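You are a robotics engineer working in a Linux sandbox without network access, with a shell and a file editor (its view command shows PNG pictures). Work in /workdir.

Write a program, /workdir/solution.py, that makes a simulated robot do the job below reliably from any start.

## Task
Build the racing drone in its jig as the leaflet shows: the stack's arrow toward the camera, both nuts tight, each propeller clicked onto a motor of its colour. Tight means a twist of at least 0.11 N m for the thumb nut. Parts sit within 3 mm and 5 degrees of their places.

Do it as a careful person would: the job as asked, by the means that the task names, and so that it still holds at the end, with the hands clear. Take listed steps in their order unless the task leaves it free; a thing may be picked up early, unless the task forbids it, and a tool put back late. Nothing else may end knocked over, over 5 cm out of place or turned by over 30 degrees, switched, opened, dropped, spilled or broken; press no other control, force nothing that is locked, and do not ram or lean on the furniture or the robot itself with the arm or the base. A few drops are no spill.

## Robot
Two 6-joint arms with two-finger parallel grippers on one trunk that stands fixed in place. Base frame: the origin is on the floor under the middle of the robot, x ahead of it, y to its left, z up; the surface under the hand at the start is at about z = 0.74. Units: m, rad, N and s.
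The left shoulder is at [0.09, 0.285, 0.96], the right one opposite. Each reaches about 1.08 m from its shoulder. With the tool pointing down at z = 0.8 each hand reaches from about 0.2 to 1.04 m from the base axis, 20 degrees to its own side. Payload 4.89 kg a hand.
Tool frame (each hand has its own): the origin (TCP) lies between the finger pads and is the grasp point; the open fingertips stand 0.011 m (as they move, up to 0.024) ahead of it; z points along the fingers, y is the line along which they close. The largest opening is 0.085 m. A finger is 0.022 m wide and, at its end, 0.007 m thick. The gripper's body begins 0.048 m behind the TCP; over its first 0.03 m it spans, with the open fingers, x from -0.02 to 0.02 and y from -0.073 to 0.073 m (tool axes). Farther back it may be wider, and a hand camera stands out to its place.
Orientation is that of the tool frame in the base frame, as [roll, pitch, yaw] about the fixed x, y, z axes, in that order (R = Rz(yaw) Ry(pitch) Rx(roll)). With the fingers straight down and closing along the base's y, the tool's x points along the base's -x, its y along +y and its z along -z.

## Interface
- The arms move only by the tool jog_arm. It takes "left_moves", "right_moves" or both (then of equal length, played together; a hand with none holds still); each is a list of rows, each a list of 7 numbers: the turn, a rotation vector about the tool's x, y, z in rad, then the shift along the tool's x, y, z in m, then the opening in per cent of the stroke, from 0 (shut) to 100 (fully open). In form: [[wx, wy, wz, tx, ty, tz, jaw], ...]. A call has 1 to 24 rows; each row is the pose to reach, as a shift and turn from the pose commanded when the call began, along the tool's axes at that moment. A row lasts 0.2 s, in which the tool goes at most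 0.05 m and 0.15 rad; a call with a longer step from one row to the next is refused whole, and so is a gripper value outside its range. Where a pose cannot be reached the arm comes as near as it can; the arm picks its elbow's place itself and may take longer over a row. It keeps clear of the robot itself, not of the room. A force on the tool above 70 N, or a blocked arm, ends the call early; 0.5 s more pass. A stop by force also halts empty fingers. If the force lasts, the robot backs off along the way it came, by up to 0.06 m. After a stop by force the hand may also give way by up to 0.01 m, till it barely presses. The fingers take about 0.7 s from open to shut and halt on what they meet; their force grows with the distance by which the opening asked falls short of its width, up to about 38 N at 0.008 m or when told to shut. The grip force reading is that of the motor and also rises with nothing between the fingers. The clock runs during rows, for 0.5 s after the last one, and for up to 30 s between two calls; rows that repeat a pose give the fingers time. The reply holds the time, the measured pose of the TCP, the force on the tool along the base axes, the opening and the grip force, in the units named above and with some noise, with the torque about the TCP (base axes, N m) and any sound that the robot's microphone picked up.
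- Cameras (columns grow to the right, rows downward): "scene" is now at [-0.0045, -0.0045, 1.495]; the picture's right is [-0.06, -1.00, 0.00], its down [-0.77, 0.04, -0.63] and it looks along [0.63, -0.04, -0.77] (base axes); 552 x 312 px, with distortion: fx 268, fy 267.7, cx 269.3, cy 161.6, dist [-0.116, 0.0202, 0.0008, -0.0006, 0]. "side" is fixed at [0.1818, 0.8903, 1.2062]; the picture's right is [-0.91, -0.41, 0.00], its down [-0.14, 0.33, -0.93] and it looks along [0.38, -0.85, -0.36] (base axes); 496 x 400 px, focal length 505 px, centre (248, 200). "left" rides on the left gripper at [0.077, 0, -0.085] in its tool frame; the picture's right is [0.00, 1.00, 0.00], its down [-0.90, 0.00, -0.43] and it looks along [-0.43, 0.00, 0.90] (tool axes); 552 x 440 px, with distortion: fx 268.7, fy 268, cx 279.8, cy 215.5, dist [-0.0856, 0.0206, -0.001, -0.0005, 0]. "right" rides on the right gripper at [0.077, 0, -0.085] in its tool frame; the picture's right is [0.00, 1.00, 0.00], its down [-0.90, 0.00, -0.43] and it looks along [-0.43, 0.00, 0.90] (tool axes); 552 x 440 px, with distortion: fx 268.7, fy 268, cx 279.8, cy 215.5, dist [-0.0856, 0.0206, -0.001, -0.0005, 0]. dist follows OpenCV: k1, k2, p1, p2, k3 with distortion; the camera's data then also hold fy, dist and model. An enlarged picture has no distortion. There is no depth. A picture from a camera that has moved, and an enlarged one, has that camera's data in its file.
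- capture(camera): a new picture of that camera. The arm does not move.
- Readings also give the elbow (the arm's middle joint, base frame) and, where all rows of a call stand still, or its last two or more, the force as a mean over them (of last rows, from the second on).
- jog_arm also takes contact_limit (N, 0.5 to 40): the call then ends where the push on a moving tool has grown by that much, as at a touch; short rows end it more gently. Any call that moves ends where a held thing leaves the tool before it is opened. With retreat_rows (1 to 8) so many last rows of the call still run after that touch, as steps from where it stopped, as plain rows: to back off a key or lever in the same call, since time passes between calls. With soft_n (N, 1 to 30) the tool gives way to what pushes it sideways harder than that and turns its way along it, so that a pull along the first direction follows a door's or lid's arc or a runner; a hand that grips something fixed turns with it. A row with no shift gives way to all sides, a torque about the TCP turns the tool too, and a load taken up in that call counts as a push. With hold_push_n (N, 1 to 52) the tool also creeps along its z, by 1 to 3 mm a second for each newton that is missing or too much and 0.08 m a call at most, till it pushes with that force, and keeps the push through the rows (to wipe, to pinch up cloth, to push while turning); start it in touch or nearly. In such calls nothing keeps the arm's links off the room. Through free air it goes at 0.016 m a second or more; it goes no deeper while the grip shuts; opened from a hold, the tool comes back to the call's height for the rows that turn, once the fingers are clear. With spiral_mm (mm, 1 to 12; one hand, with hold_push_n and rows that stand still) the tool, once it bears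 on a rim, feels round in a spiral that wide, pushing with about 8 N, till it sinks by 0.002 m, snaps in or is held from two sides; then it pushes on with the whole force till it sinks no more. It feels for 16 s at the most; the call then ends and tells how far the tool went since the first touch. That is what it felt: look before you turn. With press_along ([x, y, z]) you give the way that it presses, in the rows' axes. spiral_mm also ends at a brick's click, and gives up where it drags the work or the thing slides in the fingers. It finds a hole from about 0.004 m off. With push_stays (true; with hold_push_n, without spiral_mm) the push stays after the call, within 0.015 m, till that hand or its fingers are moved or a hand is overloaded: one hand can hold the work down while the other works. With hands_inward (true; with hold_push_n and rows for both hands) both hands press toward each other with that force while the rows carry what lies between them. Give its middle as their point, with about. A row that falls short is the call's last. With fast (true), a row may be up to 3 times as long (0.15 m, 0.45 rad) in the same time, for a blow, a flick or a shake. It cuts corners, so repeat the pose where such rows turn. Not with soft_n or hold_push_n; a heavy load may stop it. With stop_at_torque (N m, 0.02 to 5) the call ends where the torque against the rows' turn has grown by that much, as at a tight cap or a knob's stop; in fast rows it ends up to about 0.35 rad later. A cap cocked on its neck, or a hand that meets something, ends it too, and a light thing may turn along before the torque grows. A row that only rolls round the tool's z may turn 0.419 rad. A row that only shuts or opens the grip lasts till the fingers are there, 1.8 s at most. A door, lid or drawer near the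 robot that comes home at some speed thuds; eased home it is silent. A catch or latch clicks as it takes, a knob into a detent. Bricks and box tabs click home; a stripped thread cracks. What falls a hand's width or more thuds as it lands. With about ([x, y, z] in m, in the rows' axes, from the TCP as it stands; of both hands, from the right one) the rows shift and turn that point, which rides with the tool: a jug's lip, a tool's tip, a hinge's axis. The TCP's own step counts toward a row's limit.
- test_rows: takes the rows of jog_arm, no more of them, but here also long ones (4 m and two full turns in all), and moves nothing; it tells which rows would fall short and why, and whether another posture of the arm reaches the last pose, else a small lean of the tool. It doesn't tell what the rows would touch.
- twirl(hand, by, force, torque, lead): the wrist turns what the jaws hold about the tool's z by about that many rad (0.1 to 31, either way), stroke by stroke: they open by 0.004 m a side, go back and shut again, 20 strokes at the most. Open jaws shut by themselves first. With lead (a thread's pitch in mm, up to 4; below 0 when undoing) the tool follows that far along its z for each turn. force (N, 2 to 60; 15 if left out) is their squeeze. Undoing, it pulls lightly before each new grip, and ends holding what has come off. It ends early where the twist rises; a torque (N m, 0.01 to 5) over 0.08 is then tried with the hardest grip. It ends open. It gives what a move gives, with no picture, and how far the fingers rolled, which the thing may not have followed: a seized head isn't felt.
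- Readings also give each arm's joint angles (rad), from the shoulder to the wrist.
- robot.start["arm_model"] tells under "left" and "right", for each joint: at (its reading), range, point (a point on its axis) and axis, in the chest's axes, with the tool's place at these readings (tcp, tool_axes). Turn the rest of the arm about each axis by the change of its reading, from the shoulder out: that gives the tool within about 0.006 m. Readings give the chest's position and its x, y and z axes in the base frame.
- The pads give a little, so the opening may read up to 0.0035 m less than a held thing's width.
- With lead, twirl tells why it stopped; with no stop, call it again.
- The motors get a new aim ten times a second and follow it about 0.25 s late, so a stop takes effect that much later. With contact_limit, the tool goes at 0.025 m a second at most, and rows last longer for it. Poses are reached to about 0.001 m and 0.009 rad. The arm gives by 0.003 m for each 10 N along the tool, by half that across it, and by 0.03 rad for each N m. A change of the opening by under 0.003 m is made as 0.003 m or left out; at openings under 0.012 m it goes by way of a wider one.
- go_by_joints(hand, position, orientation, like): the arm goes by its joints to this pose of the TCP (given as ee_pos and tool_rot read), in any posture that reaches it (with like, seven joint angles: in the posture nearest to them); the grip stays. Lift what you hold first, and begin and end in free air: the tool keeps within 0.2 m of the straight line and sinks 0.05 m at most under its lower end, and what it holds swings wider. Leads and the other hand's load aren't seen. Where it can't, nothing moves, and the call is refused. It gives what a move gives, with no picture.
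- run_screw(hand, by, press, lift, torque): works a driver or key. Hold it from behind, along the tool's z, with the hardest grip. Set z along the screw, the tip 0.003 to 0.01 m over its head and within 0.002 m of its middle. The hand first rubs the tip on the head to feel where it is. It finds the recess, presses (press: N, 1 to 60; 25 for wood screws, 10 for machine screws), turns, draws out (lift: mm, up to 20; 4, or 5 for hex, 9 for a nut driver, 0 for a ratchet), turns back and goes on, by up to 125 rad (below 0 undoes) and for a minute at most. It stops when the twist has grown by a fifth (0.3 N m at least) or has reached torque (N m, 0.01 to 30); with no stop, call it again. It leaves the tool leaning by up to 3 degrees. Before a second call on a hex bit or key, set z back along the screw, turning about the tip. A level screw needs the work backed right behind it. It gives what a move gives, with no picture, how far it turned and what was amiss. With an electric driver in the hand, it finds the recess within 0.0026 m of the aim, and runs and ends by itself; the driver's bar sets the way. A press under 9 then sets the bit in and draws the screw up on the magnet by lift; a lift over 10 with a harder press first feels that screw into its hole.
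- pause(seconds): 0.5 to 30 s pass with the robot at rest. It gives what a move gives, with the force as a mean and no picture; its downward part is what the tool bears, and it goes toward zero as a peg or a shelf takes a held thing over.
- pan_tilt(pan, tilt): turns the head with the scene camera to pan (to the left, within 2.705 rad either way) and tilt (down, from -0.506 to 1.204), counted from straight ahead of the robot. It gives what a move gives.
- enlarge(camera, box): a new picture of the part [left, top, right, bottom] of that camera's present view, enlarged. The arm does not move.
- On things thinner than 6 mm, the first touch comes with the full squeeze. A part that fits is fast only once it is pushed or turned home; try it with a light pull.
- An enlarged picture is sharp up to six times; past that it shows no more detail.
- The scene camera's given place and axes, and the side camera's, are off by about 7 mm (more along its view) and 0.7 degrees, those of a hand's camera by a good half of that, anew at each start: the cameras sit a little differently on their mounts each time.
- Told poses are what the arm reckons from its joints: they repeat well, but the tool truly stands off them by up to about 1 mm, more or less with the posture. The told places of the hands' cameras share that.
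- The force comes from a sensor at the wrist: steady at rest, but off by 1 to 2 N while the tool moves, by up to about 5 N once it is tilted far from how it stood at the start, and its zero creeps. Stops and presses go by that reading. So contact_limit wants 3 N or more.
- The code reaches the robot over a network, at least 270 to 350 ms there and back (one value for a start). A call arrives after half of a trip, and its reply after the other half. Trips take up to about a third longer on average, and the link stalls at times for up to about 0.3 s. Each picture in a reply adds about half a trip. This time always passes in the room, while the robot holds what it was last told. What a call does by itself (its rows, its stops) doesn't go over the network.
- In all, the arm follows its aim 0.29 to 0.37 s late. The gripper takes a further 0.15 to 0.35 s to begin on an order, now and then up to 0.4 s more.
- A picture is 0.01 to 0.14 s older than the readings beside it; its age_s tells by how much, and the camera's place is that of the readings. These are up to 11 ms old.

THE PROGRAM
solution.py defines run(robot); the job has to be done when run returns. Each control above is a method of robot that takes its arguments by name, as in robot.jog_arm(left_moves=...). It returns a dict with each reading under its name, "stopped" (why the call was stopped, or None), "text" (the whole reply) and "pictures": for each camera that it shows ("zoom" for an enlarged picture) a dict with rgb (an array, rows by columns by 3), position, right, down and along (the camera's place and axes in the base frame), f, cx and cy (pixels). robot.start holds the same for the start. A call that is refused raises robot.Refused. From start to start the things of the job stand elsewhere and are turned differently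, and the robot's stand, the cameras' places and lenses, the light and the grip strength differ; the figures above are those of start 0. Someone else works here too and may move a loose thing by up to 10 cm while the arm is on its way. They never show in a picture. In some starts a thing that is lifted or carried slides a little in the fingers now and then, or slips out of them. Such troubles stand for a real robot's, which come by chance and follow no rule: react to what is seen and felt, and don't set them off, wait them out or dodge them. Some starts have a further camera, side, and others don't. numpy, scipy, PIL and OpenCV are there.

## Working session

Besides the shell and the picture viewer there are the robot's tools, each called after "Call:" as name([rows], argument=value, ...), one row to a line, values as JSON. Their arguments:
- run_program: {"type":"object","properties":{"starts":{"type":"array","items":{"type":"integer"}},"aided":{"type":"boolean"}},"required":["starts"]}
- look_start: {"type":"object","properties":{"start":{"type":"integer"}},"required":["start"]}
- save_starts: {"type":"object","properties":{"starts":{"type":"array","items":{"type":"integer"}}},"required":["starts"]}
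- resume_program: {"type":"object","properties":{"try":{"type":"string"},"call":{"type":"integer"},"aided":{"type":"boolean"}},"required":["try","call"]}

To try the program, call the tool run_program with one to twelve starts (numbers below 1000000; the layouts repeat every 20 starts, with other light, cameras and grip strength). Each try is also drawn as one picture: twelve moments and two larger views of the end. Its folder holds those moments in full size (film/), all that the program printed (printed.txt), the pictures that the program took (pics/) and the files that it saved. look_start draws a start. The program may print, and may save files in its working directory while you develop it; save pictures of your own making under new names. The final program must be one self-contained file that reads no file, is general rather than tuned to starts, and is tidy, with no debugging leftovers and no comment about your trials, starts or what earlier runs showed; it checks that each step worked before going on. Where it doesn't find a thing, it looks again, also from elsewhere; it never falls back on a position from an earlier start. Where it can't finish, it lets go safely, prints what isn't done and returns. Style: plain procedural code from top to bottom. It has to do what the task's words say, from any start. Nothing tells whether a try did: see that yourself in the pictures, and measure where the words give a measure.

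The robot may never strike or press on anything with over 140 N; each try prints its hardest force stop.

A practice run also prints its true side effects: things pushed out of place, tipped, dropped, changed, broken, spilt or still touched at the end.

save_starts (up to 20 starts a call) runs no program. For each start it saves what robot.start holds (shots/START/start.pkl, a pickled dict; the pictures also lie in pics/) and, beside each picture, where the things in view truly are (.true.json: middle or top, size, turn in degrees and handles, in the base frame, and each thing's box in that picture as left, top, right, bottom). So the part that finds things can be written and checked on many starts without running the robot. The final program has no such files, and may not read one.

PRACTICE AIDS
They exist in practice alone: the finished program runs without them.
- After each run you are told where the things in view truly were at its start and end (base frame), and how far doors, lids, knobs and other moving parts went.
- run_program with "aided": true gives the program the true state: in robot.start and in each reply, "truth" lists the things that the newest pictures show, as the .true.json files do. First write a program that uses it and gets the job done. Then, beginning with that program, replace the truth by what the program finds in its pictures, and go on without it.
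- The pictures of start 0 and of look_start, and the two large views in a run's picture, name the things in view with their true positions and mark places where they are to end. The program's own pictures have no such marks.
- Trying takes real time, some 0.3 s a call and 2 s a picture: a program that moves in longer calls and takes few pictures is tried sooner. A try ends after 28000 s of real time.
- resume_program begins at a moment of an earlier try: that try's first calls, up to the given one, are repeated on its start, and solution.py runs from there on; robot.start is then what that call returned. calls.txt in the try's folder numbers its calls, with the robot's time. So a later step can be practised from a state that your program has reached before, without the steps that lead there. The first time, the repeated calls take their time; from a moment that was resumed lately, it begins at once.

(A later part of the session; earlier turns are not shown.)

```bash
cd /workdir/dev; cat motion.py setup.py
```

```text
from vision import *
from scipy.spatial.distance import cdist
# ---------------------------------------------------------------- the hands

DOWN = turn(y=np.pi)
STROKE = 85.2 * MM
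WRIST_OFFSET = 0.134
WRIST_RANGE = 2.98
CAMERA_BOX = (40, 108, -27, 27, -135, -68)
WRIST_BOX = (-70, 70, -70, 70, -330, -230)
JIG_THICKNESS = 12 * MM
LOOSE_HEIGHT = 38 * MM
GIVE = 0.43 * MM


class Unfinished(Exception):
    """The job can't go on."""


def tool_pose(x, y, z, yaw):
    return flat(x, y, z, yaw) @ DOWN


def fingertip(opening):
    """How far the fingertips stand ahead of the TCP."""
    return (np.sqrt(57.5 ** 2 - (opening / MM / 2 - 5.6) ** 2) - 33.2) * MM


def hand_boxes(opening):
    """Boxes round the fingers, their links and the gripper's body, in mm of the tool frame."""
    half, tip = opening / MM / 2, fingertip(opening) / MM
    boxes = [(-40, 40, -62, 62, -230, -48)]
    for low, high, thick, wide in ((tip - 12, tip, 8, 11), (tip - 38, tip - 12, 14, 11), (-48, tip - 38, 32, 19)):
        boxes += [(-wide, wide, half, half + thick, low, high), (-wide, wide, -half - thick, -half, low, high)]
    return boxes


def hand_solids(opening):
    model = new_model()
    for box in hand_boxes(opening)[1:]:
        add_solid(model, rectangle(*box[:4]), *box[4:])
    return model["solids"]


def hand_points(opening):
    """Points that fill the hand, its camera and the wrist, closer together toward the fingertips."""
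    points = []
    for box in hand_boxes(opening) + [CAMERA_BOX, WRIST_BOX]:
        step = 3.5 if box[5] > 0 else 9 if box[4] > -50 else 30
        axes = [np.linspace(a, b, int((b - a) / step) + 2) for a, b in zip(box[::2], box[1::2])]
        points.append(np.stack(np.meshgrid(*axes), -1).reshape(-1, 3))
    return np.vstack(points) * MM


def clearance(points, obstacles):
    """At least how far the points are from the obstacles, which are (solids, pose) pairs."""
    least = 1.0
    for solids, place in obstacles:
        local = apply(inv(place), points)
        for planes in solids:
            least = min(least, (local @ planes[:, :3].T - planes[:, 3]).max(1).min())
    return least


def new_hand(robot, name):
    hand = {"robot": robot, "name": name, "side": 1 if name == "left" else -1, "jaw": 100.0, "fix": np.eye(4),
            "base": np.add(robot.start["arm_model"][name]["point"][0], robot.start["chest position"]),
            "pose": None, "held": None, "clicked": False}
    take_readings(hand, robot.start)
    lens = make_view(robot.start["pictures"][name])
    hand.update(aim=hand["pose"], mount=inv(hand["pose"]) @ lens["told"], K=lens["K"], dist=lens["dist"],
                size=np.array(lens["rgb"].shape[1::-1]))
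    return hand


def give_up_hold(hand, pose):
    """The hand no longer holds its part, which is near where it was at this pose of the tool."""
    hand["held"].update(T=pose @ hand["in hand"], sure=False)
    hand["held"] = None


def take_readings(hand, reply):
    name, before = hand["name"], hand["pose"]
    hand["pose"] = shift(*reply[name + "_ee_pos"])
    hand["pose"][:3, :3] = Rotation.from_euler("xyz", reply[name + "_tool_rot"]).as_matrix()
    hand["opening"], hand["force"] = reply[name + "_opening"], np.array(reply[name + "_ft_force"])
    hand["clicked"] |= any(word in str(reply.get("heard")) for word in ("snap", "click"))
    if hand["held"] and f"({name} hand): the held thing left" in (reply["stopped"] or ""):
        print("SLIPPED", hand["held"]["kind"], hand["pose"][:3, 3], hand["opening"])  # dev
        give_up_hold(hand, hand["pose"])
    elif hand["held"] and hand["opening"] < 2 * MM:
        print("GONE", hand["held"]["kind"], hand["pose"][:3, 3], hand["opening"])  # dev
        give_up_hold(hand, before)


def crowding(hand, T):
    """How deep the wrist would stand in the space in front of a shoulder, where the arm meets itself or the other one."""
    wrist, (x, y) = apply(T, (0, 0, -0.27))[:2], hand["base"][:2]
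    return max(0.0, 0.24 - np.linalg.norm(wrist - (x + 0.06, y)), 2 * (0.28 - np.linalg.norm(wrist - (x, -y))))


def wrist_middle(hand, T):
    """The tool's yaw at which the wrist would be in the middle of its range."""
    x, y = T[:2, 3] - hand["base"][:2]
    return np.arctan2(y, x) + hand["side"] * np.arcsin(min(1, WRIST_OFFSET / np.hypot(x, y)))


def wrist_angle(hand, T):
    return wrap(yaw_of(T @ DOWN) - wrist_middle(hand, T))


def between(hand, A, B, step=0.045):
    """Poses on the way from A to B, a row apart, turning the way the wrist can."""
    ends = []
    for T in (A, B):
        yaw = wrist_middle(hand, T) + wrist_angle(hand, T)
        ends.append(np.r_[T[:3, 3], yaw, untwist(T @ DOWN @ turn(z=-yaw))[:3]])
    change = ends[1] - ends[0]
    n = int(max(np.linalg.norm(change[:3]) / step, np.linalg.norm(change[3:]) / 0.13)) + 1
    return [shift(*v[:3]) @ turn(*v[4:]) @ tool_pose(0, 0, 0, v[3]) for v in np.linspace(*ends, n + 1)[1:]]


def through(hand, goals, step=0.045):
    return [T for A, B in zip([hand["aim"]] + goals, goals) for T in between(hand, A, B, step)]


def rows_for(hand, poses):
    """The poses as rows, whose turns may add up to more than half a turn."""
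    rows, last = [], np.zeros(3)
    for T in poses:
        row = untwist(inv(hand["aim"]) @ T)
        other_way = row[:3] * (1 - 2 * np.pi / (np.linalg.norm(row[:3]) + 1e-9))
        last = min(row[:3], other_way, key=lambda v: np.linalg.norm(v - last))
        rows.append([*map(float, last), *map(float, row[3:]), hand["jaw"]])
    return {hand["name"] + "_moves": rows}


def reaches(hand, T):
    """Whether the arm can come down along the fingers to this pose."""
    poses = through(hand, [T @ shift(z=-0.05)])[::-3][::-1] + [T]
    short = hand["robot"].test_rows(**rows_for(hand, poses)).get(hand["name"] + " hand would fall short", "")
    print("reaches" if not short else "SHORT", hand["name"], T[:3, 3], len(poses), short[:120]) if short else 0  # dev
    return not {str(len(poses) - 1), str(len(poses))} & set(short.split("(")[0].replace(",", " ").split())


def jog(hand, poses, **options):
    """Play the poses as rows. Returns why the hand did not get to the end, or None."""
    for first in range(0, len(poses), 24):
        batch = poses[first:first + 24]
        reply = hand["robot"].jog_arm(**rows_for(hand, batch), **options)
        take_readings(hand, reply)
        if "spiral_mm" in options or "left the tool" in (reply["stopped"] or ""):
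            hand["aim"] = hand["pose"]
            return reply["stopped"]
        if "hold_push_n" in options:
            batch = [at_height(T, hand["pose"][2, 3] - GIVE * max(0, hand["force"][2])) for T in batch]
        if reply["stopped"]:
            line = [T for A, B in zip([hand["aim"]] + batch, batch) for T in between(hand, A, B, 0.3 * MM)]
            hand["aim"] = min(line, key=lambda T: np.linalg.norm(untwist(inv(T) @ hand["pose"]) * (.1, .1, .1, 1, 1, 1)))
            return reply["stopped"]
        hand["aim"] = batch[-1]
        miss = untwist(inv(hand["aim"]) @ hand["pose"])
        turned_by, off_by = np.linalg.norm(miss[:3]), np.linalg.norm(miss[3:]) - 1.2 * GIVE * np.linalg.norm(hand["force"])
        if turned_by > 0.03 or off_by > 2 * MM:
            print("RESYNC", (miss * 1000).round(1), hand["force"])  # dev
            hand["aim"] = hand["pose"]
            if turned_by > 0.05 or off_by > 6 * MM:
                return "out of reach"
    return None


def go(hand, *goals, step=0.045, **options):
    return jog(hand, through(hand, list(goals), step), **options)


def set_opening(hand, opening):
    """The opening for the rows to come."""
    hand["jaw"] = float(np.clip(100 * (opening + 0.4 * MM) / STROKE, 0, 100)) if opening > 0 else 0.0


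def grip(hand, opening):
    set_opening(hand, opening)
    return jog(hand, [hand["aim"]])


def table_level(world):
    return world["jig"][2, 3] - JIG_THICKNESS


def lying_parts(world):
    held = [hand["held"] for hand in world["hands"].values()]
    return [part for part in world["parts"] if part["T"] is not None and not any(part is other for other in held)]


def obstacles(world, but=None):
    """Everything on the bench as (solids, pose) pairs, the jig and the leaflet first."""
    return [(JIG["solids"], world["jig"]), (LEAFLET["solids"], world["leaflet"])] + [
        (part["model"]["solids"], part["T"]) for part in lying_parts(world) if part is not but]


def leaflet_room(world, points):
    return clearance(points, [(LEAFLET["solids"], world["leaflet"])])


def moving_points(hand):
    """Points of the hand and of what it holds, in the tool's frame."""
    points = hand_points(max(hand["opening"], hand["jaw"] / 100 * STROKE))[::5]
    return np.vstack([points, outline(hand["held"], hand["in hand"])]) if hand["held"] else points


def cruising_height(world, hand):
    """The TCP's height at which the fingers and what they hold pass over everything on the bench."""
    return world["jig"][2, 3] + 0.06 + max(fingertip(0), moving_points(hand)[:, 2].max())


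def passing_heights(world, hand, poses):
    """The heights at which the hand can pass these poses: with a load, no higher than the things near it demand."""
    if not hand["held"]:
        return np.full(len(poses), cruising_height(world, hand))
    tops = np.vstack([outline(part, part["T"]) for part in lying_parts(world)])
    heights = []
    for T in poses:
        body = apply(at_height(T, 0), moving_points(hand))
        needed = np.where(cdist(body[:, :2], tops[:, :2]) < 0.028, tops[:, 2] + 0.012, 0).max(1)
        heights.append((np.maximum(needed, table_level(world) + LOOSE_HEIGHT) - body[:, 2]).max())
    return np.array(heights)


def route(world, hand, goal, back):
    """Poses up to a safe height, across (by way of a line this much nearer to the robot) and down to the goal."""
    step = 0.025 if hand["held"] else 0.04
    ends = [at_height(T, 0) for T in (hand["aim"], goal)]
    line = max(T[0, 3] for T in ends) - back
    stops = [ends[0], *(shift(x=min(0, line - T[0, 3])) @ T for T in ends), ends[1]]
    level = stops[:1] + [T for A, B in zip(stops, stops[1:]) if not np.allclose(A, B) for T in between(hand, A, B, step)]
    heights = passing_heights(world, hand, level)
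    heights[0] = max(heights[0], hand["aim"][2, 3])
    heights[-1] = max(heights[-1], goal[2, 3])
    rows = np.arange(len(level))
    across = [at_height(T, (heights - 0.025 * np.abs(rows - k)).max()) for k, T in enumerate(level)]
    up = between(hand, hand["aim"], across[0], step) if across[0][2, 3] > hand["aim"][2, 3] + 0.1 * MM else []
    down = between(hand, across[-1], goal, step) if across[-1][2, 3] > goal[2, 3] + 0.1 * MM else []
    return up + across[1:] + down or [goal]


def travel(world, hand, goal):
    """Go to the goal over the things on the bench, drawing back from the leaflet where need be.

    Returns why the hand did not get there, or None.
    """
    routes, body = [], moving_points(hand)
    for back in (0, 0.05, 0.1, 0.16, 0.24):
        poses = route(world, hand, goal, back)
        routes.append((leaflet_room(world, np.vstack([apply(T, body) for T in poses])), back, poses))
        if routes[-1][0] > 0.015:
            break
    room, _, poses = max(routes, key=lambda item: min(item[0], 0.015) - 0.01 * item[1])
    if room < min(0, leaflet_room(world, apply(hand["aim"], body))) - 2 * MM:
        print("NO WAY", room, goal[:3, 3])  # dev
        return "no way past the leaflet"
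    stopped = jog(hand, poses)
    if "passed its limit" in (stopped or ""):
        world["bumps"] += 1
        if world["bumps"] == 2:
            raise Unfinished("the arm meets something that it does not know of")
    return stopped


def rise(world, hand):
    """Draw the empty hand back along its fingers, then lift it to where it can travel."""
    clear = hand["aim"] @ shift(z=-0.015)
    top = at_height(clear, max(clear[2, 3], cruising_height(world, hand)))
    return jog(hand, between(hand, hand["aim"], clear, 0.008) + between(hand, clear, top, 0.025))


def park(world, hand):
    """Move the hand out to its own side. If the other arm bars the way up, it first draws away level."""
    goal = tool_pose(0.45, hand["side"] * 0.6, world["jig"][2, 3] + 0.25, 0)
    if np.linalg.norm(hand["aim"][:3, 3] - goal[:3, 3]) > 0.02 and travel(world, hand, goal):
        if hand["aim"][2, 3] > cruising_height(world, hand) - 0.02:
            go(hand, shift(0.04, hand["side"] * 0.06) @ hand["aim"], step=0.01, contact_limit=6)
        travel(world, hand, goal)


def use(world, name):
    """This hand, with the other one out of its way."""
    for other, hand in world["hands"].items():
        if other != name:
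            park(world, hand)
    return world["hands"][name]


def look(world, hand, points=None, margin=8 * MM):
    """A view from the hand's camera: all of it, or enlarged round these points."""
    if points is None:
        picture = hand["robot"].capture(camera=hand["name"])["pictures"][hand["name"]]
    else:
        lens = {"T": hand["pose"] @ hand["mount"] @ hand["fix"], "K": hand["K"], "dist": hand["dist"]}
        pixels = np.clip(project(lens, np.vstack([points + d for d in np.vstack([np.eye(3), -np.eye(3)]) * margin])), 0, hand["size"])
        size = hand["size"] * np.clip((np.ptp(pixels, axis=0) / hand["size"]).max(), 1 / 5, 1)
        corner = np.clip((pixels.min(0) + pixels.max(0) - size) / 2, 0, hand["size"] - size)
        picture = hand["robot"].enlarge(camera=hand["name"], box=[*map(float, corner), *map(float, corner + size)])["pictures"]["zoom"]
    view = make_view(picture, hand["fix"])
    view["tool"] = view["told"] @ inv(hand["mount"])
    view["blockers"] = [(hand_solids(hand["opening"]), view["tool"]), (LEAFLET["solids"], world["leaflet"])]
    return view
from motion import *
from scipy.optimize import least_squares
# ---------------------------------------------------------------- getting to know the bench

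TABLE_HEIGHT = 0.74
JIG_YAWS = np.radians(np.arange(-42, 43, 6))


def around(point, reach):
    return point[0] - reach, point[0] + reach, point[1] - reach, point[1] + reach


def find_bench(world, robot):
    """The rough places of the jig and the leaflet, from the head's camera."""
    picture = robot.start["pictures"]["scene"]
    for pan in (0, 0.35, -0.35, None):
        view = make_view(picture)
        jigs = find(JIG, view, TABLE_HEIGHT + JIG_THICKNESS, (0.25, 0.9, -0.45, 0.45), JIG_YAWS, 6 * MM)
        if jigs and jigs[0][0] > 0.7:
            world["jig"] = at_height(jigs[0][1], TABLE_HEIGHT + JIG_THICKNESS)
            starts = turned(jigs[0][1] @ shift(0.2, 0, -JIG_THICKNESS), np.radians(np.arange(-9, 10, 3)))
            T = search(LEAFLET, starts, [view], 0.15, 5 * MM)[0]
            T, share = refine(LEAFLET, T, [view], (1e-3, 1e-3, 0.1, 0.01, 0.01, 0.002))
            if share > 0.5:
                world["leaflet"] = at_height(T, TABLE_HEIGHT)
                return
        if pan is not None:
            robot.pan_tilt(pan=pan, tilt=0.85)
            picture = robot.capture(camera="scene")["pictures"]["scene"]
    raise Unfinished("the jig and its leaflet were not found")


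def calibrate(world, hand):
    """Look at the jig from several sides to learn how the hand's camera really sits. Returns the views."""
    rough, views, poses = world["jig"], [], []
    set_opening(hand, 0)
    for yaw, lean in ((1.3, 0), (-2.5, 0), (-0.5, 0.4), (0.4, 0), (-1.5, 0)):
        goal = (shift(*world["jig"][:3, 3]) @ turn(x=-hand["side"] * lean)
                @ tool_pose(0, 0, 0.125, hand["side"] * yaw) @ shift(x=-0.015))
        travel(world, hand, goal)
        view = look(world, hand)
        for score, T in find(JIG, view, rough[2, 3], around(rough[:3, 3], 0.06), JIG_YAWS, 4 * MM)[:1]:
            T, share = refine(JIG, T, [view], (0.03, 0.03, 0.03, 0.01, 0.01, 0.01), (5, 3, 2, 1.4, 1, 0.8))
            print("jig", hand["name"], round(score, 2), round(share, 2), untwist(T).round(4))  # dev
            if share > 0.55:
                views.append(view)
                poses.append(T)
                world["jig"] = flat(*T[:2, 3], rough[2, 3], yaw_of(T))
        if len(views) == 3:
            break
    else:
        raise Unfinished("the jig could not be measured")
    corners = np.array([(0.1 * sx, 0.1 * sy, 0) for sx, sy in CORNERS])

    def misfit(v):
        pixels = [project({**view, "T": view["told"] @ twist(v[:6])}, apply(flat(*v[6:8], rough[2, 3], v[8]), corners))
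                  - project(view, apply(T, corners)) for view, T in zip(views, poses)]
        return np.r_[np.ravel(pixels) / 0.3, v[:3] / 0.01, v[3:6] / 0.004]

    fit = least_squares(misfit, np.r_[np.zeros(6), world["jig"][:2, 3], yaw_of(world["jig"])], x_scale=MM)
    hand["fix"], world["jig"] = twist(fit.x[:6]), flat(*fit.x[6:8], rough[2, 3], fit.x[8])
    print("fix", (fit.x * 1000).round(2), "rms", fit.fun[:-6].std().round(2))  # dev
    for view in views:
        view["T"] = view["told"] @ hand["fix"]
    return views


def sweep(world, hand, places):
    """Wide views from above these places, given in the jig's frame for the left hand and mirrored for the right."""
    views = []
    set_opening(hand, 0)
    for x, y in places:
        goal = tool_pose(*apply(world["jig"], (x, hand["side"] * y, 0.23)), 0)
        while crowding(hand, goal) > 0.02:
            goal = shift(x=0.01) @ goal
        travel(world, hand, goal)
        views.append(look(world, hand))
    return views


COUNTS = {"red arm": 2, "blue arm": 2, "mid plate": 1, "stack": 1, "camera": 1, "top plate": 1, "nut": 2,
          "red propeller": 2, "blue propeller": 2}
SWEEP = [(0.13, 0.27), (-0.1, 0.27), (-0.1, 0.05), (0.1, 0.05), (0.15, 0.42), (-0.05, 0.42)]
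WORK_AREA = [(-0.3, -0.56, 0), (0.33, 0.56, 0)]
STAND_HEIGHTS = {"mid plate": 9 * MM, "top plate": 12 * MM, "red propeller": 16 * MM, "blue propeller": 16 * MM}


def seen_area(world, view, level):
    """The part of the bench that a wide view shows at this level."""
    width, height = view["rgb"].shape[1::-1]
    seen = on_plane(view, [(0, 0), (width, 0), (0, 0.7 * height), (width, 0.7 * height)], level)
    low, high = np.clip([seen.min(0), seen.max(0)], *(world["jig"][:3, 3] + np.array(WORK_AREA)))
    return low[0], high[0], low[1], high[1]


def distinct(part, poses, apart):
    """The poses without those that have their core near that of an earlier one."""
    kept = []
    for T in poses:
        if all(np.linalg.norm(core_of(part, T) - core_of(part, other)) > apart for other in kept):
            kept.append(T)
    return kept


def survey(world):
    """Measure both hands' cameras, then list all the loose parts."""
    views = []
    for name in ("right", "left"):
        hand = use(world, name)
        views += calibrate(world, hand) + sweep(world, hand, SWEEP[:2])
    world["leaflet"], _ = refine(LEAFLET, world["leaflet"], views, (1e-3, 1e-3, 0.03, 0.015, 0.015, 1e-3), (10, 6, 3, 2))
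    world["parts"].append({"kind": "bottom plate", "sort": "base", "model": BOTTOM, "T": world["jig"], "placed": True})
    for kind, count in COUNTS.items():
        level = table_level(world) + STAND_HEIGHTS.get(kind, 0)
        found = [item for view in views for item in find(MODELS[kind], view, level, seen_area(world, view, level))]
        poses = [at_height(T, level) for score, T in sorted(found, key=lambda item: -item[0]) if score > 0.55]
        poses = distinct(new_part(kind, None), poses, 0.016)[:count]
        print("seen", kind, [T[:2, 3].round(3).tolist() for T in poses], sorted(round(float(s), 2) for s, _ in found)[-5:])  # dev
        world["parts"] += [new_part(kind, T) for T in poses + [None] * (count - len(poses))]
        if kind in STAND_HEIGHTS:
            world["stands"] += [apply(T, MODELS[kind]["edges"][::3, :3]) for T in poses]
        if kind == "top plate":
            world["stands"] += [apply(T @ shift(y=-np.sign(T[0, 1]) * y), MODELS[kind]["edges"][::3, :3])
                                for T in poses for y in (0.045, 0.085)]
```

```bash
cd /workdir/dev; cat seek.py pick.py
```

```text
from setup import *
# ---------------------------------------------------------------- finding a loose part again

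SURE_SCORE = 0.78
MOST_CLOSE_LOOKS = 20
STEEP = [(0.45, 0), (-0.45, 0), (0, 0.45), (0, -0.45), (0.85, 0), (-0.85, 0)]


def go_and_watch(world, hand, target, yaw, aside=0.0):
    """Go where the target shows in front of the fingers, at this yaw if it can be had; returns whether the hand got there."""
    options = []
    for change in np.radians(np.arange(-160, 181, 20)):
        for back in (0, 0.015, 0.03, 0.05, 0.07, 0.09):
            T = tool_pose(*target[:2], cruising_height(world, hand), yaw + change) @ shift(-back, aside)
            if abs(wrist_angle(hand, T)) < WRIST_RANGE:
                options.append((abs(change) + 20 * abs(back - 0.03) + 150 * max(0, crowding(hand, T) - 0.01), T))
    for _, T in sorted(options, key=lambda option: option[0]):
        if leaflet_room(world, apply(T, hand_points(0.07)[::5])) > 0.01:
            return travel(world, hand, T) in (None, "out of reach")
    return False


def look_twice(world, hand, target, yaw, points=None):
    """Views of the target from two places a little to either side, as far as the hand can get there."""
    return [look(world, hand, points, 15 * MM) for aside in (0.03, -0.03) if go_and_watch(world, hand, target, yaw, aside)]


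def solid_blockers(world, part):
    """What may hide a loose part: the jig and all that is built in it."""
    return obstacles(world)[:1] + [(other["model"]["solids"], other["T"]) for other in world["parts"]
                                   if other["placed"] and other is not part]


def track(world, part, view):
    """Update the pose of a part that still lies as it did; returns whether it does."""
    T, share = measure(part["model"], turned(part["T"], (0, -0.04, 0.04)), [view], 5 * MM,
                       (2e-3, 2e-3, 0.05, 0.005, 0.005, 0.1 * MM), solid_blockers(world, part))
    score = np.sqrt(share * colour_score(part["model"], T, view))
    print("track", part["kind"], round(score, 2), round(share, 2), untwist(T).round(4))  # dev
    if score > SURE_SCORE:
        part["T"] = T
    return score > SURE_SCORE


def hunches(world, part, views, area, rises, least=0.0):
    """Rough poses at which the part's colours show in all the views, best first, without those of parts like it."""
    kinds = (part["kind"], part["kind"].replace("arm", "propeller"))
    twins = [point for other in lying_parts(world) if other["kind"] in kinds and other is not part and other["sure"]
             for point in apply(other["T"], other["model"]["spots"][0][1])]
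    found = []
    for guise in guises(part):
        for height in rises:
            for T in candidates(guise, views[0], table_level(world) + height, area, least=0.3):
                pixel = project(views[0], core_of(part, T))
                scale = views[0]["K"][0, 0] / np.linalg.norm(core_of(part, T) - views[0]["T"][:3, 3])
                if all(np.linalg.norm(project(views[0], twin) - pixel) > 9 * MM * scale for twin in twins):
                    found.append((np.mean([colour_score(guise, T, view) for view in views]), T))
    return distinct(part, [T for score, T in sorted(found, key=lambda item: -item[0]) if score > least], 0.014)


def pose_score(world, part, T, share, views):
    """How sure a fit is. It has to be in sight and rest on something; the fewer colours bear it out, the more doubt."""
    floating = (lowest_of(part, T) > table_level(world) + 0.022
                and clearance(outline(part, T), obstacles(world, part)) > 6 * MM)
    if floating or np.mean([in_sight(part["model"], T, view) for view in views]) < 0.5:
        return 0.0
    spots = spots_at(part, T)
    doubt = 0.02 * (tilt_of(T) > 0.6) + 0.12 * (part["sort"] == "camera" and len(spots) < 3)
    return np.sqrt(share * np.mean([colour_score({"spots": spots}, T, view) for view in views])) - doubt


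def fit_freely(world, part, hunch, views, tilts):
    """Try every way in which the part may lie near this rough pose, tilted by these rolls and pitches.

    Returns (score, pose) pairs.
    """
    model, blockers, fits = part["model"], solid_blockers(world, part), []
    to_core, eye = shift(*np.multiply(part["core"], -MM)), views[0]["T"][:3, 3]
    slack = (0.1, 0.1, 0.1, 0.005, 0.005, 0.005)
    yaws = YAWS[::2] if part["sort"] in ("camera", "nut", "stack") else np.arange(-0.4, 0.41, 0.05)
    for lie in lies_of(part):
        for tilt in tilts:
            starts = [flat(*core_of(part, hunch), yaw_of(hunch) + yaw) @ turn(*tilt) @ lie @ to_core for yaw in yaws]
            for T in search(model, starts, views[:1], 8 * MM, 1.6 * MM, blockers, keep=2 if len(tilts) == 1 else 1):
                centre = core_of(part, T)
                starts = [shift(*centre + (eye - centre) * rise / (eye - centre)[2]) @ turn(roll, pitch) @ shift(*-centre) @ T
                          for rise in np.arange(-9, 10, 3) * MM for roll in (0, -0.16, 0.16) for pitch in (0, -0.16, 0.16)]
                fits += [refine(model, S, views, slack, blockers=blockers)
                         for S in search(model, starts, views, 3 * MM, 1.5 * MM, blockers, keep=2)]
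    fits.sort(key=lambda fit: -pose_score(world, part, *fit, views))
    best = [refine(model, T, views, slack, blockers=blockers) for T, _ in fits[:4]]
    return [(pose_score(world, part, T, share, views), T) for T, share in best]


def locate(world, part, views, target):
    """Update the part's pose from two views of the target's surroundings; returns whether it shows there."""
    if len(views) < 2:
        return False
    fits, rough = [(0, None)], hunches(world, part, views, around(target, 0.09), np.arange(0, 0.06, 0.008))
    for tilts, most, low, high in (([(0, 0)], 3, 0, 0.86), (STEEP, 2, 0.45, SURE_SCORE)):
        for hunch in rough[:most]:
            if low <= max(score for score, _ in fits) < high:
                fits += fit_freely(world, part, hunch, views, tilts)
    score, T = max(fits, key=lambda fit: fit[0])
    print("locate", part["kind"], sorted(round(float(s), 2) for s, _ in fits)[-4:], T is None or untwist(T).round(4))  # dev
    if score < 0.7:
        return False
    if tilt_of(T) < (0.4 if part["sort"] == "nut" else 0.03):
        T = flat(*T[:3, 3], yaw_of(T))
    height = lowest_of(part, T) - table_level(world)
    if height < 2 * MM:
        sight = np.mean([view["T"][:3, 3] for view in views], axis=0) - core_of(part, T)
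        T = shift(*-height * sight / sight[2]) @ T
    part["T"], part["sure"] = T, True
    return True


def middle_of(part):
    points = outline(part, part["T"])
    return (points.min(0) + points.max(0)) / 2


def seek(world, part):
    """Look for a part that is not where it was: first round that place, then over the whole bench."""
    places = [(name, place) for place in SWEEP for name in world["hands"]]
    if part["T"] is not None:
        x, y, _ = apply(inv(world["jig"]), middle_of(part))
        name = "left" if y > 0 else "right"
        near = [(name, (min(x + dx, 0.15), abs(y) + dy)) for dx, dy in ((0, 0), (0.1, 0.06), (-0.07, -0.06))]
        places = near + sorted(places, key=lambda item: item[0] != name)
    tried = []
    for name, place in places:
        hand = use(world, name)
        view = sweep(world, hand, [place])[0]
        poses = hunches(world, part, [view], seen_area(world, view, table_level(world)), (0.003, 0.018), 0.5)[:3]
        if not tried and part["T"] is not None:
            poses.insert(1, part["T"])
        for T in poses:
            target = middle_of({**part, "T": T})
            visits = sum(np.linalg.norm(target - old) < 0.03 for old in tried)
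            if visits < 2 and len(tried) < MOST_CLOSE_LOOKS:
                tried.append(target)
                if locate(world, part, look_twice(world, hand, target, 1.5 * hand["side"] * visits), target):
                    return
    raise Unfinished(f"the {part['kind']} was not found")
from seek import *
# ---------------------------------------------------------------- picking a part up

DETOUR = 6


def nearby(world, part, T):
    """The obstacles that the hand may meet while it handles the part at this pose."""
    things = obstacles(world, part)
    return things[:2] + [thing for thing in things[2:] if np.linalg.norm(thing[1][:2, 3] - T[:2, 3]) < 0.25]


def floor_at(z):
    return [np.array([[0.0, 0.0, 1.0, 0.0]])], shift(z=z)


def reach_cost(world, hand, part, tool):
    """How awkward this tool pose is for the hand, the more so where a like grip on the part has failed."""
    if abs(wrist_angle(hand, tool)) > WRIST_RANGE:
        return np.inf
    across = max(0, 0.05 - hand["side"] * (tool[1, 3] - world["jig"][1, 3]))
    failures = sum(np.linalg.norm(T[:2, 3] - tool[:2, 3]) < 0.012 and abs(T[:3, 1] @ tool[:3, 1]) > 0.92 for T in part["misses"])
    return 0.1 * abs(wrist_angle(hand, tool)) + 15 * across + 60 * crowding(hand, tool) + 2 * failures ** 2


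def seat_cost(world, hand, part, tool, width):
    """How awkward it is to let go of the part at this tool pose."""
    if abs(wrist_angle(hand, tool)) > WRIST_RANGE:
        return np.inf
    room = clearance(apply(tool, hand_points(width + 5 * MM)), nearby(world, part, tool))
    return 0.3 * abs(wrist_angle(hand, tool)) + 8 * ramp(room, 2 * MM, -2 * MM) + 60 * crowding(hand, tool)


def sunk_in(tool, width, floors):
    """By how much the fingers have to be drawn back to clear these floors."""
    return np.clip(0.5 * MM - clearance(apply(tool, hand_points(width)), floors), 0, 5 * MM) / abs(tool[2, 2])


def finger_room(tool, width, things):
    """What it costs to put the fingers round something this wide, and the best gap to leave at each side."""
    room, gap = max((min(clearance(apply(tool, hand_points(width + 2 * gap)), things), gap), gap)
                    for gap in (5 * MM, 3.5 * MM, 2 * MM))
    return 6 * ramp(room, 3 * MM, 0) + 10 * ramp(room, 0, -8 * MM), gap


def by_cost(plans):
    return sorted((plan for plan in plans if plan["cost"] < np.inf), key=lambda plan: plan["cost"])


def plan_grasps(world, part, seat):
    """Ways to take the part from its upper side, best first.

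    Those that don't suit the seat get a lie: they are detours by way of a free place on the table.
    """
    things, plans = nearby(world, part, part["T"]) + [floor_at(table_level(world) - 3 * MM)], []
    for x, yaw, lean, tip, width, liking in part["grips"]:
        width, lean = width * MM, np.radians(lean)
        grasp = (flat(x * MM, 0, (tip + 10 * abs(np.sin(lean))) * MM, np.radians(yaw)) @ turn(y=lean)
                 @ DOWN @ shift(z=-fingertip(width)))
        tool = part["T"] @ grasp
        sunk = sunk_in(tool, width, things + [floor_at(table_level(world))]) if tip < 0 else 0
        cramp, gap = finger_room(tool @ shift(z=-sunk - 2.5 * MM * (sunk > 0)), width, things)
        cramp += 3 * (sunk > 1.5 * MM) + 10 * (sunk > max(1.5, 1.3 - tip) * MM)
        for name, hand in world["hands"].items():
            seating = liking + min(seat_cost(world, hand, part, T @ grasp, width)
                                   for T in alike(part, seat)[::part["copies"] // 4 or 1])
            plans.append({"cost": cramp + reach_cost(world, hand, part, tool) + 0.1 * liking, "seating": seating,
                          "hand": name, "grasp": grasp, "width": width, "gap": gap, "tip": tip})
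    best = {name: min(plan["seating"] for plan in plans if plan["hand"] == name) for name in world["hands"]}
    for plan in plans:
        plan["cost"] += min(plan["seating"], best[plan["hand"]] + DETOUR) - min(best.values())
        if plan["seating"] > best[plan["hand"]] + DETOUR:
            plan["lie"] = np.eye(4)
    return by_cost(plans)


def workable(tool):
    """Whether the hand, with its camera, can work at the table while it leans like this."""
    return tool[2, 2] < -0.55 and abs(tool[2, 1]) < 0.3 and -0.65 < tool[2, 0] < 0.83


def plan_pinches(world, part):
    """Ways to take the part with a leaning hand so that it can be set down elsewhere, as near to upright as may be."""
    things, floor, plans = nearby(world, part, part["T"]), floor_at(lowest_of(part, part["T"])), []
    for place, angles, width, depth in part["pinches"]:
        width = width * MM
        for side in turned(shift(*np.multiply(place, MM)) @ turn(*np.radians(angles)), (0, np.pi)):
            for lean in np.radians(np.arange(0, 360, 7.5)):
                grasp = side @ turn(y=lean) @ shift(z=depth * MM - fingertip(width))
                lies = [lie for lie in lies_of(part) if workable(lie @ grasp)]
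                if lies and workable(part["T"] @ grasp):
                    sunk = sunk_in(part["T"] @ grasp, width, [floor])
                    grasp, lie = grasp @ shift(z=-sunk), min(lies, key=tilt_of)
                    tool = part["T"] @ grasp
                    cramp, gap = finger_room(tool, width, things)
                    cost = DETOUR + 0.6 * cramp + 0.4 * sunk / MM + 5 * tilt_of(lie) + 2 + tool[2, 2] + (lie @ grasp)[2, 2]
                    for name, hand in world["hands"].items():
                        plans.append({"cost": cost + reach_cost(world, hand, part, tool), "hand": name, "grasp": grasp,
                                      "width": width, "gap": gap, "tip": 2, "lie": lie})
    return plans


def ways_to_take(world, part, seat):
    """All plans in the order of their liking."""
    plans = plan_grasps(world, part, seat) if tilt_of(part["T"]) < (0.5 if part["lies"] else 1.1) else []
    yield from (plan for plan in plans if plan["cost"] < DETOUR)
    yield from by_cost([plan for plan in plans if plan["cost"] >= DETOUR] + plan_pinches(world, part))


def choose_grasp(world, part, seat):
    """The best way to take the part that an arm can reach, or None."""
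    for _, plan in zip(range(80), ways_to_take(world, part, seat)):
        if reaches(use(world, plan["hand"]), part["T"] @ plan["grasp"]):
            return plan
    return None


def take(world, hand, part, plan):
    """Lower the open fingers round the part and shut them; returns whether they hold it."""
    tool, opening = part["T"] @ plan["grasp"], plan["width"] + 2 * plan["gap"]
    top = max(outline(part, part["T"])[:, 2].max() + 4 * MM, table_level(world) + LOOSE_HEIGHT)
    over = tool @ shift(z=(top - apply(tool, hand_points(opening))[:, 2].min()) / tool[2, 2])
    set_opening(hand, opening)
    print("take", part["kind"], plan["hand"], "cost", round(plan["cost"], 1), "gap", plan["gap"], untwist(plan["grasp"] @ DOWN).round(3), tool[:3, 3])  # dev
    if travel(world, hand, over):
        return False
    touched = go(hand, shift(*0.7 * (over[:3, 3] - hand["pose"][:3, 3])) @ tool, step=4 * MM, contact_limit=4)
    print("touched", round((inv(hand["pose"]) @ tool)[2, 3] * 1000, 1), hand["force"]) if touched else 0  # dev
    if touched and (inv(hand["pose"]) @ tool)[2, 3] > max(1, 3 - plan["tip"]) * MM:
        return False
    if touched and plan["tip"] < 0:
        set_opening(hand, 0)
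        jog(hand, [hand["aim"]] * 2, hold_push_n=2)
    else:
        if touched:
            go(hand, hand["aim"] @ shift(z=fingertip(opening) - fingertip(plan["width"]) - 0.5 * MM))
        grip(hand, 0)
    if all(abs(hand["opening"] + 1.5 * MM - width) > 4 * MM for width in [plan["width"]] + [way[4] * MM for way in part["grips"]]):
        print("missed", hand["opening"])  # dev
        return False
    hand["held"], hand["in hand"] = part, inv(shift(z=hand["pose"][2, 3] - tool[2, 3]) @ tool) @ part["T"]
    return True


def lift(hand, height):
    """Draw the held part straight up; returns whether it came freely."""
    return not go(hand, shift(z=height) @ hand["aim"], step=5 * MM, contact_limit=12) and hand["held"] is not None


def let_go(world, hand):
    """Open a little if the fingers are shut on something, and rise clear."""
    if hand["held"]:
        give_up_hold(hand, hand["pose"])
    if hand["jaw"] == 0 and hand["opening"] > 2 * MM:
        grip(hand, hand["opening"] + 6.5 * MM)
    rise(world, hand)


def measure_in_hand(world, hand, fresh=False):
    """Look how the held part sits in the fingers; returns whether it shows there.

    A part that has just been taken may sit a little off along the pads. Later it may have slid and pivoted.
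    """
    part = hand["held"]
    view = look(world, hand, outline(part, hand["pose"] @ hand["in hand"]))
    now, pads = view["tool"] @ hand["in hand"], view["tool"] @ shift(z=fingertip(hand["opening"]) - 3 * MM)
    slid = [pads @ twist((0, pitch, 0, 0, 0, sink)) @ inv(pads) @ now
            for pitch in np.arange(-0.2, 0.21, 0.025) for sink in np.arange(-1, 5.1, 0.75) * MM]
    along, down = (3 * MM, 0.05 * MM) if fresh else (0.05 * MM, 2 * MM)
    fits = [measure(part["model"], [now], [view], 5 * MM * fresh, (0.005, 0.005, 0.01, along, 2 * MM, down)),
            measure(part["model"], [now] + slid, [view], 0, (0.01, 0.02, 0.01, 0.05 * MM, 2 * MM, 2 * MM)),
            measure(part["model"], [now] + slid[::4], [view], 5 * MM, (0.02, 0.05, 0.03, 3 * MM, 2 * MM, MM))]
    T, share = fits[np.argmax([fit[1] - doubt for fit, doubt in zip(fits, (0, 0.08, 0.12))])]
    print("in hand", [round(float(fit[1]), 2) for fit in fits], round(share, 2), (untwist(inv(now) @ T) * 1000).round(1), "open", hand["opening"])  # dev
    if share > 0.35:
        hand["in hand"] = inv(view["tool"]) @ T
    return share > 0.35


def put_aside(world, hand, lie=np.eye(4)):
    """Set the held part down on a free piece of the table, lying this way. If that is not upright, it is turned."""
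    part, tool = hand["held"], lie @ inv(hand["in hand"])
    tool = turn(z=yaw_of(hand["aim"] @ DOWN) - yaw_of(tool @ DOWN)) @ tool
    body = moving_points(hand)
    low = apply(tool, body)[:, 2].min()
    foot = body[apply(tool, body)[:, 2] < low + LOOSE_HEIGHT][::3]
    taken = np.vstack([outline(other, other["T"]) for other in lying_parts(world)] + world["stands"]
                      + [apply(world["jig"], JIG["edges"][:, :3])])
    farthest, turning, options = (0.16, -0.002, []) if tilt_of(lie) < 0.5 else (0.02, 0.01, [])
    for x in np.arange(-0.16, 0.11, 0.02):
        for y in np.arange(0.16, 0.43, 0.02):
            for yaw in np.radians((0, 45, -45, 90, -90)):
                T = flat(*apply(world["jig"], (x, hand["side"] * y, -JIG_THICKNESS - low)), yaw) @ tool
                spread = apply(inv(world["jig"]) @ T, foot)[:, 0]
                within_reach = not crowding(hand, T) and not crowding(hand, shift(*T[:3, 3] - (0.02, 0, 0)))
                if within_reach and abs(wrist_angle(hand, T)) < WRIST_RANGE - 0.3 and -0.2 < spread.min() and spread.max() < farthest:
                    room = min(cdist(apply(T, foot)[:, :2], taken[::2, :2]).min(), leaflet_room(world, apply(T, body)), 0.035)
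                    options.append((room - 0.03 * np.linalg.norm(T[:2, 3] - hand["aim"][:2, 3]) + turning * abs(yaw), T))
    goals = [T for _, T in sorted(options, key=lambda option: -option[0])]
    goal = next((T for T in goals[:60:3] if reaches(hand, T)), goals[0])
    print("aside", part["kind"], untwist(goal @ DOWN).round(3))  # dev
    if not travel(world, hand, shift(z=0.02) @ goal) and hand["held"]:
        go(hand, shift(z=-4 * MM) @ goal, step=1.5 * MM, contact_limit=3)
    let_go(world, hand)


def watch(world, part, plan):
    """Look at the part just before taking it; returns whether it lies about as it was thought to."""
    hand, expected, yaw = use(world, plan["hand"]), middle_of(part), yaw_of(part["T"] @ plan["grasp"] @ DOWN)
    set_opening(hand, plan["width"] + 2 * plan["gap"])
    if part["sort"] != "mid plate" and tilt_of(part["T"]) < 0.5 and go_and_watch(world, hand, expected, yaw):
        if track(world, part, look(world, hand)):
            return True
    part["sure"] = locate(world, part, look_twice(world, hand, expected, yaw), expected)
    return part["sure"] and np.linalg.norm(middle_of(part) - expected) < 0.02


def pick(world, part, seat):
    """Find the part, take it and lift it. Returns the hand that holds it."""
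    for _ in range(12):
        if not part["sure"]:
            seek(world, part)
        plan = choose_grasp(world, part, seat)
        if plan and not watch(world, part, plan):
            continue
        plan = plan and choose_grasp(world, part, seat)
        if not plan:
            part["sure"] = False
            continue
        hand, tool = use(world, plan["hand"]), part["T"] @ plan["grasp"]
        if "lie" in plan:
            if take(world, hand, part, plan) and lift(hand, 0.018):
                put_aside(world, hand, plan["lie"])
                continue
        else:
            if part["sort"] == "nut":
                spin = turn(z=yaw_of(plan["grasp"] @ DOWN))
                part["T"], plan["grasp"] = part["T"] @ spin, inv(spin) @ plan["grasp"]
            if take(world, hand, part, plan) and measure_in_hand(world, hand, fresh=True) and lift(hand, 0.018):
                return hand
        let_go(world, hand)
        part["sure"] = False
        part["misses"].append(tool)
    raise Unfinished(f"the {part['kind']} could not be picked up")
```

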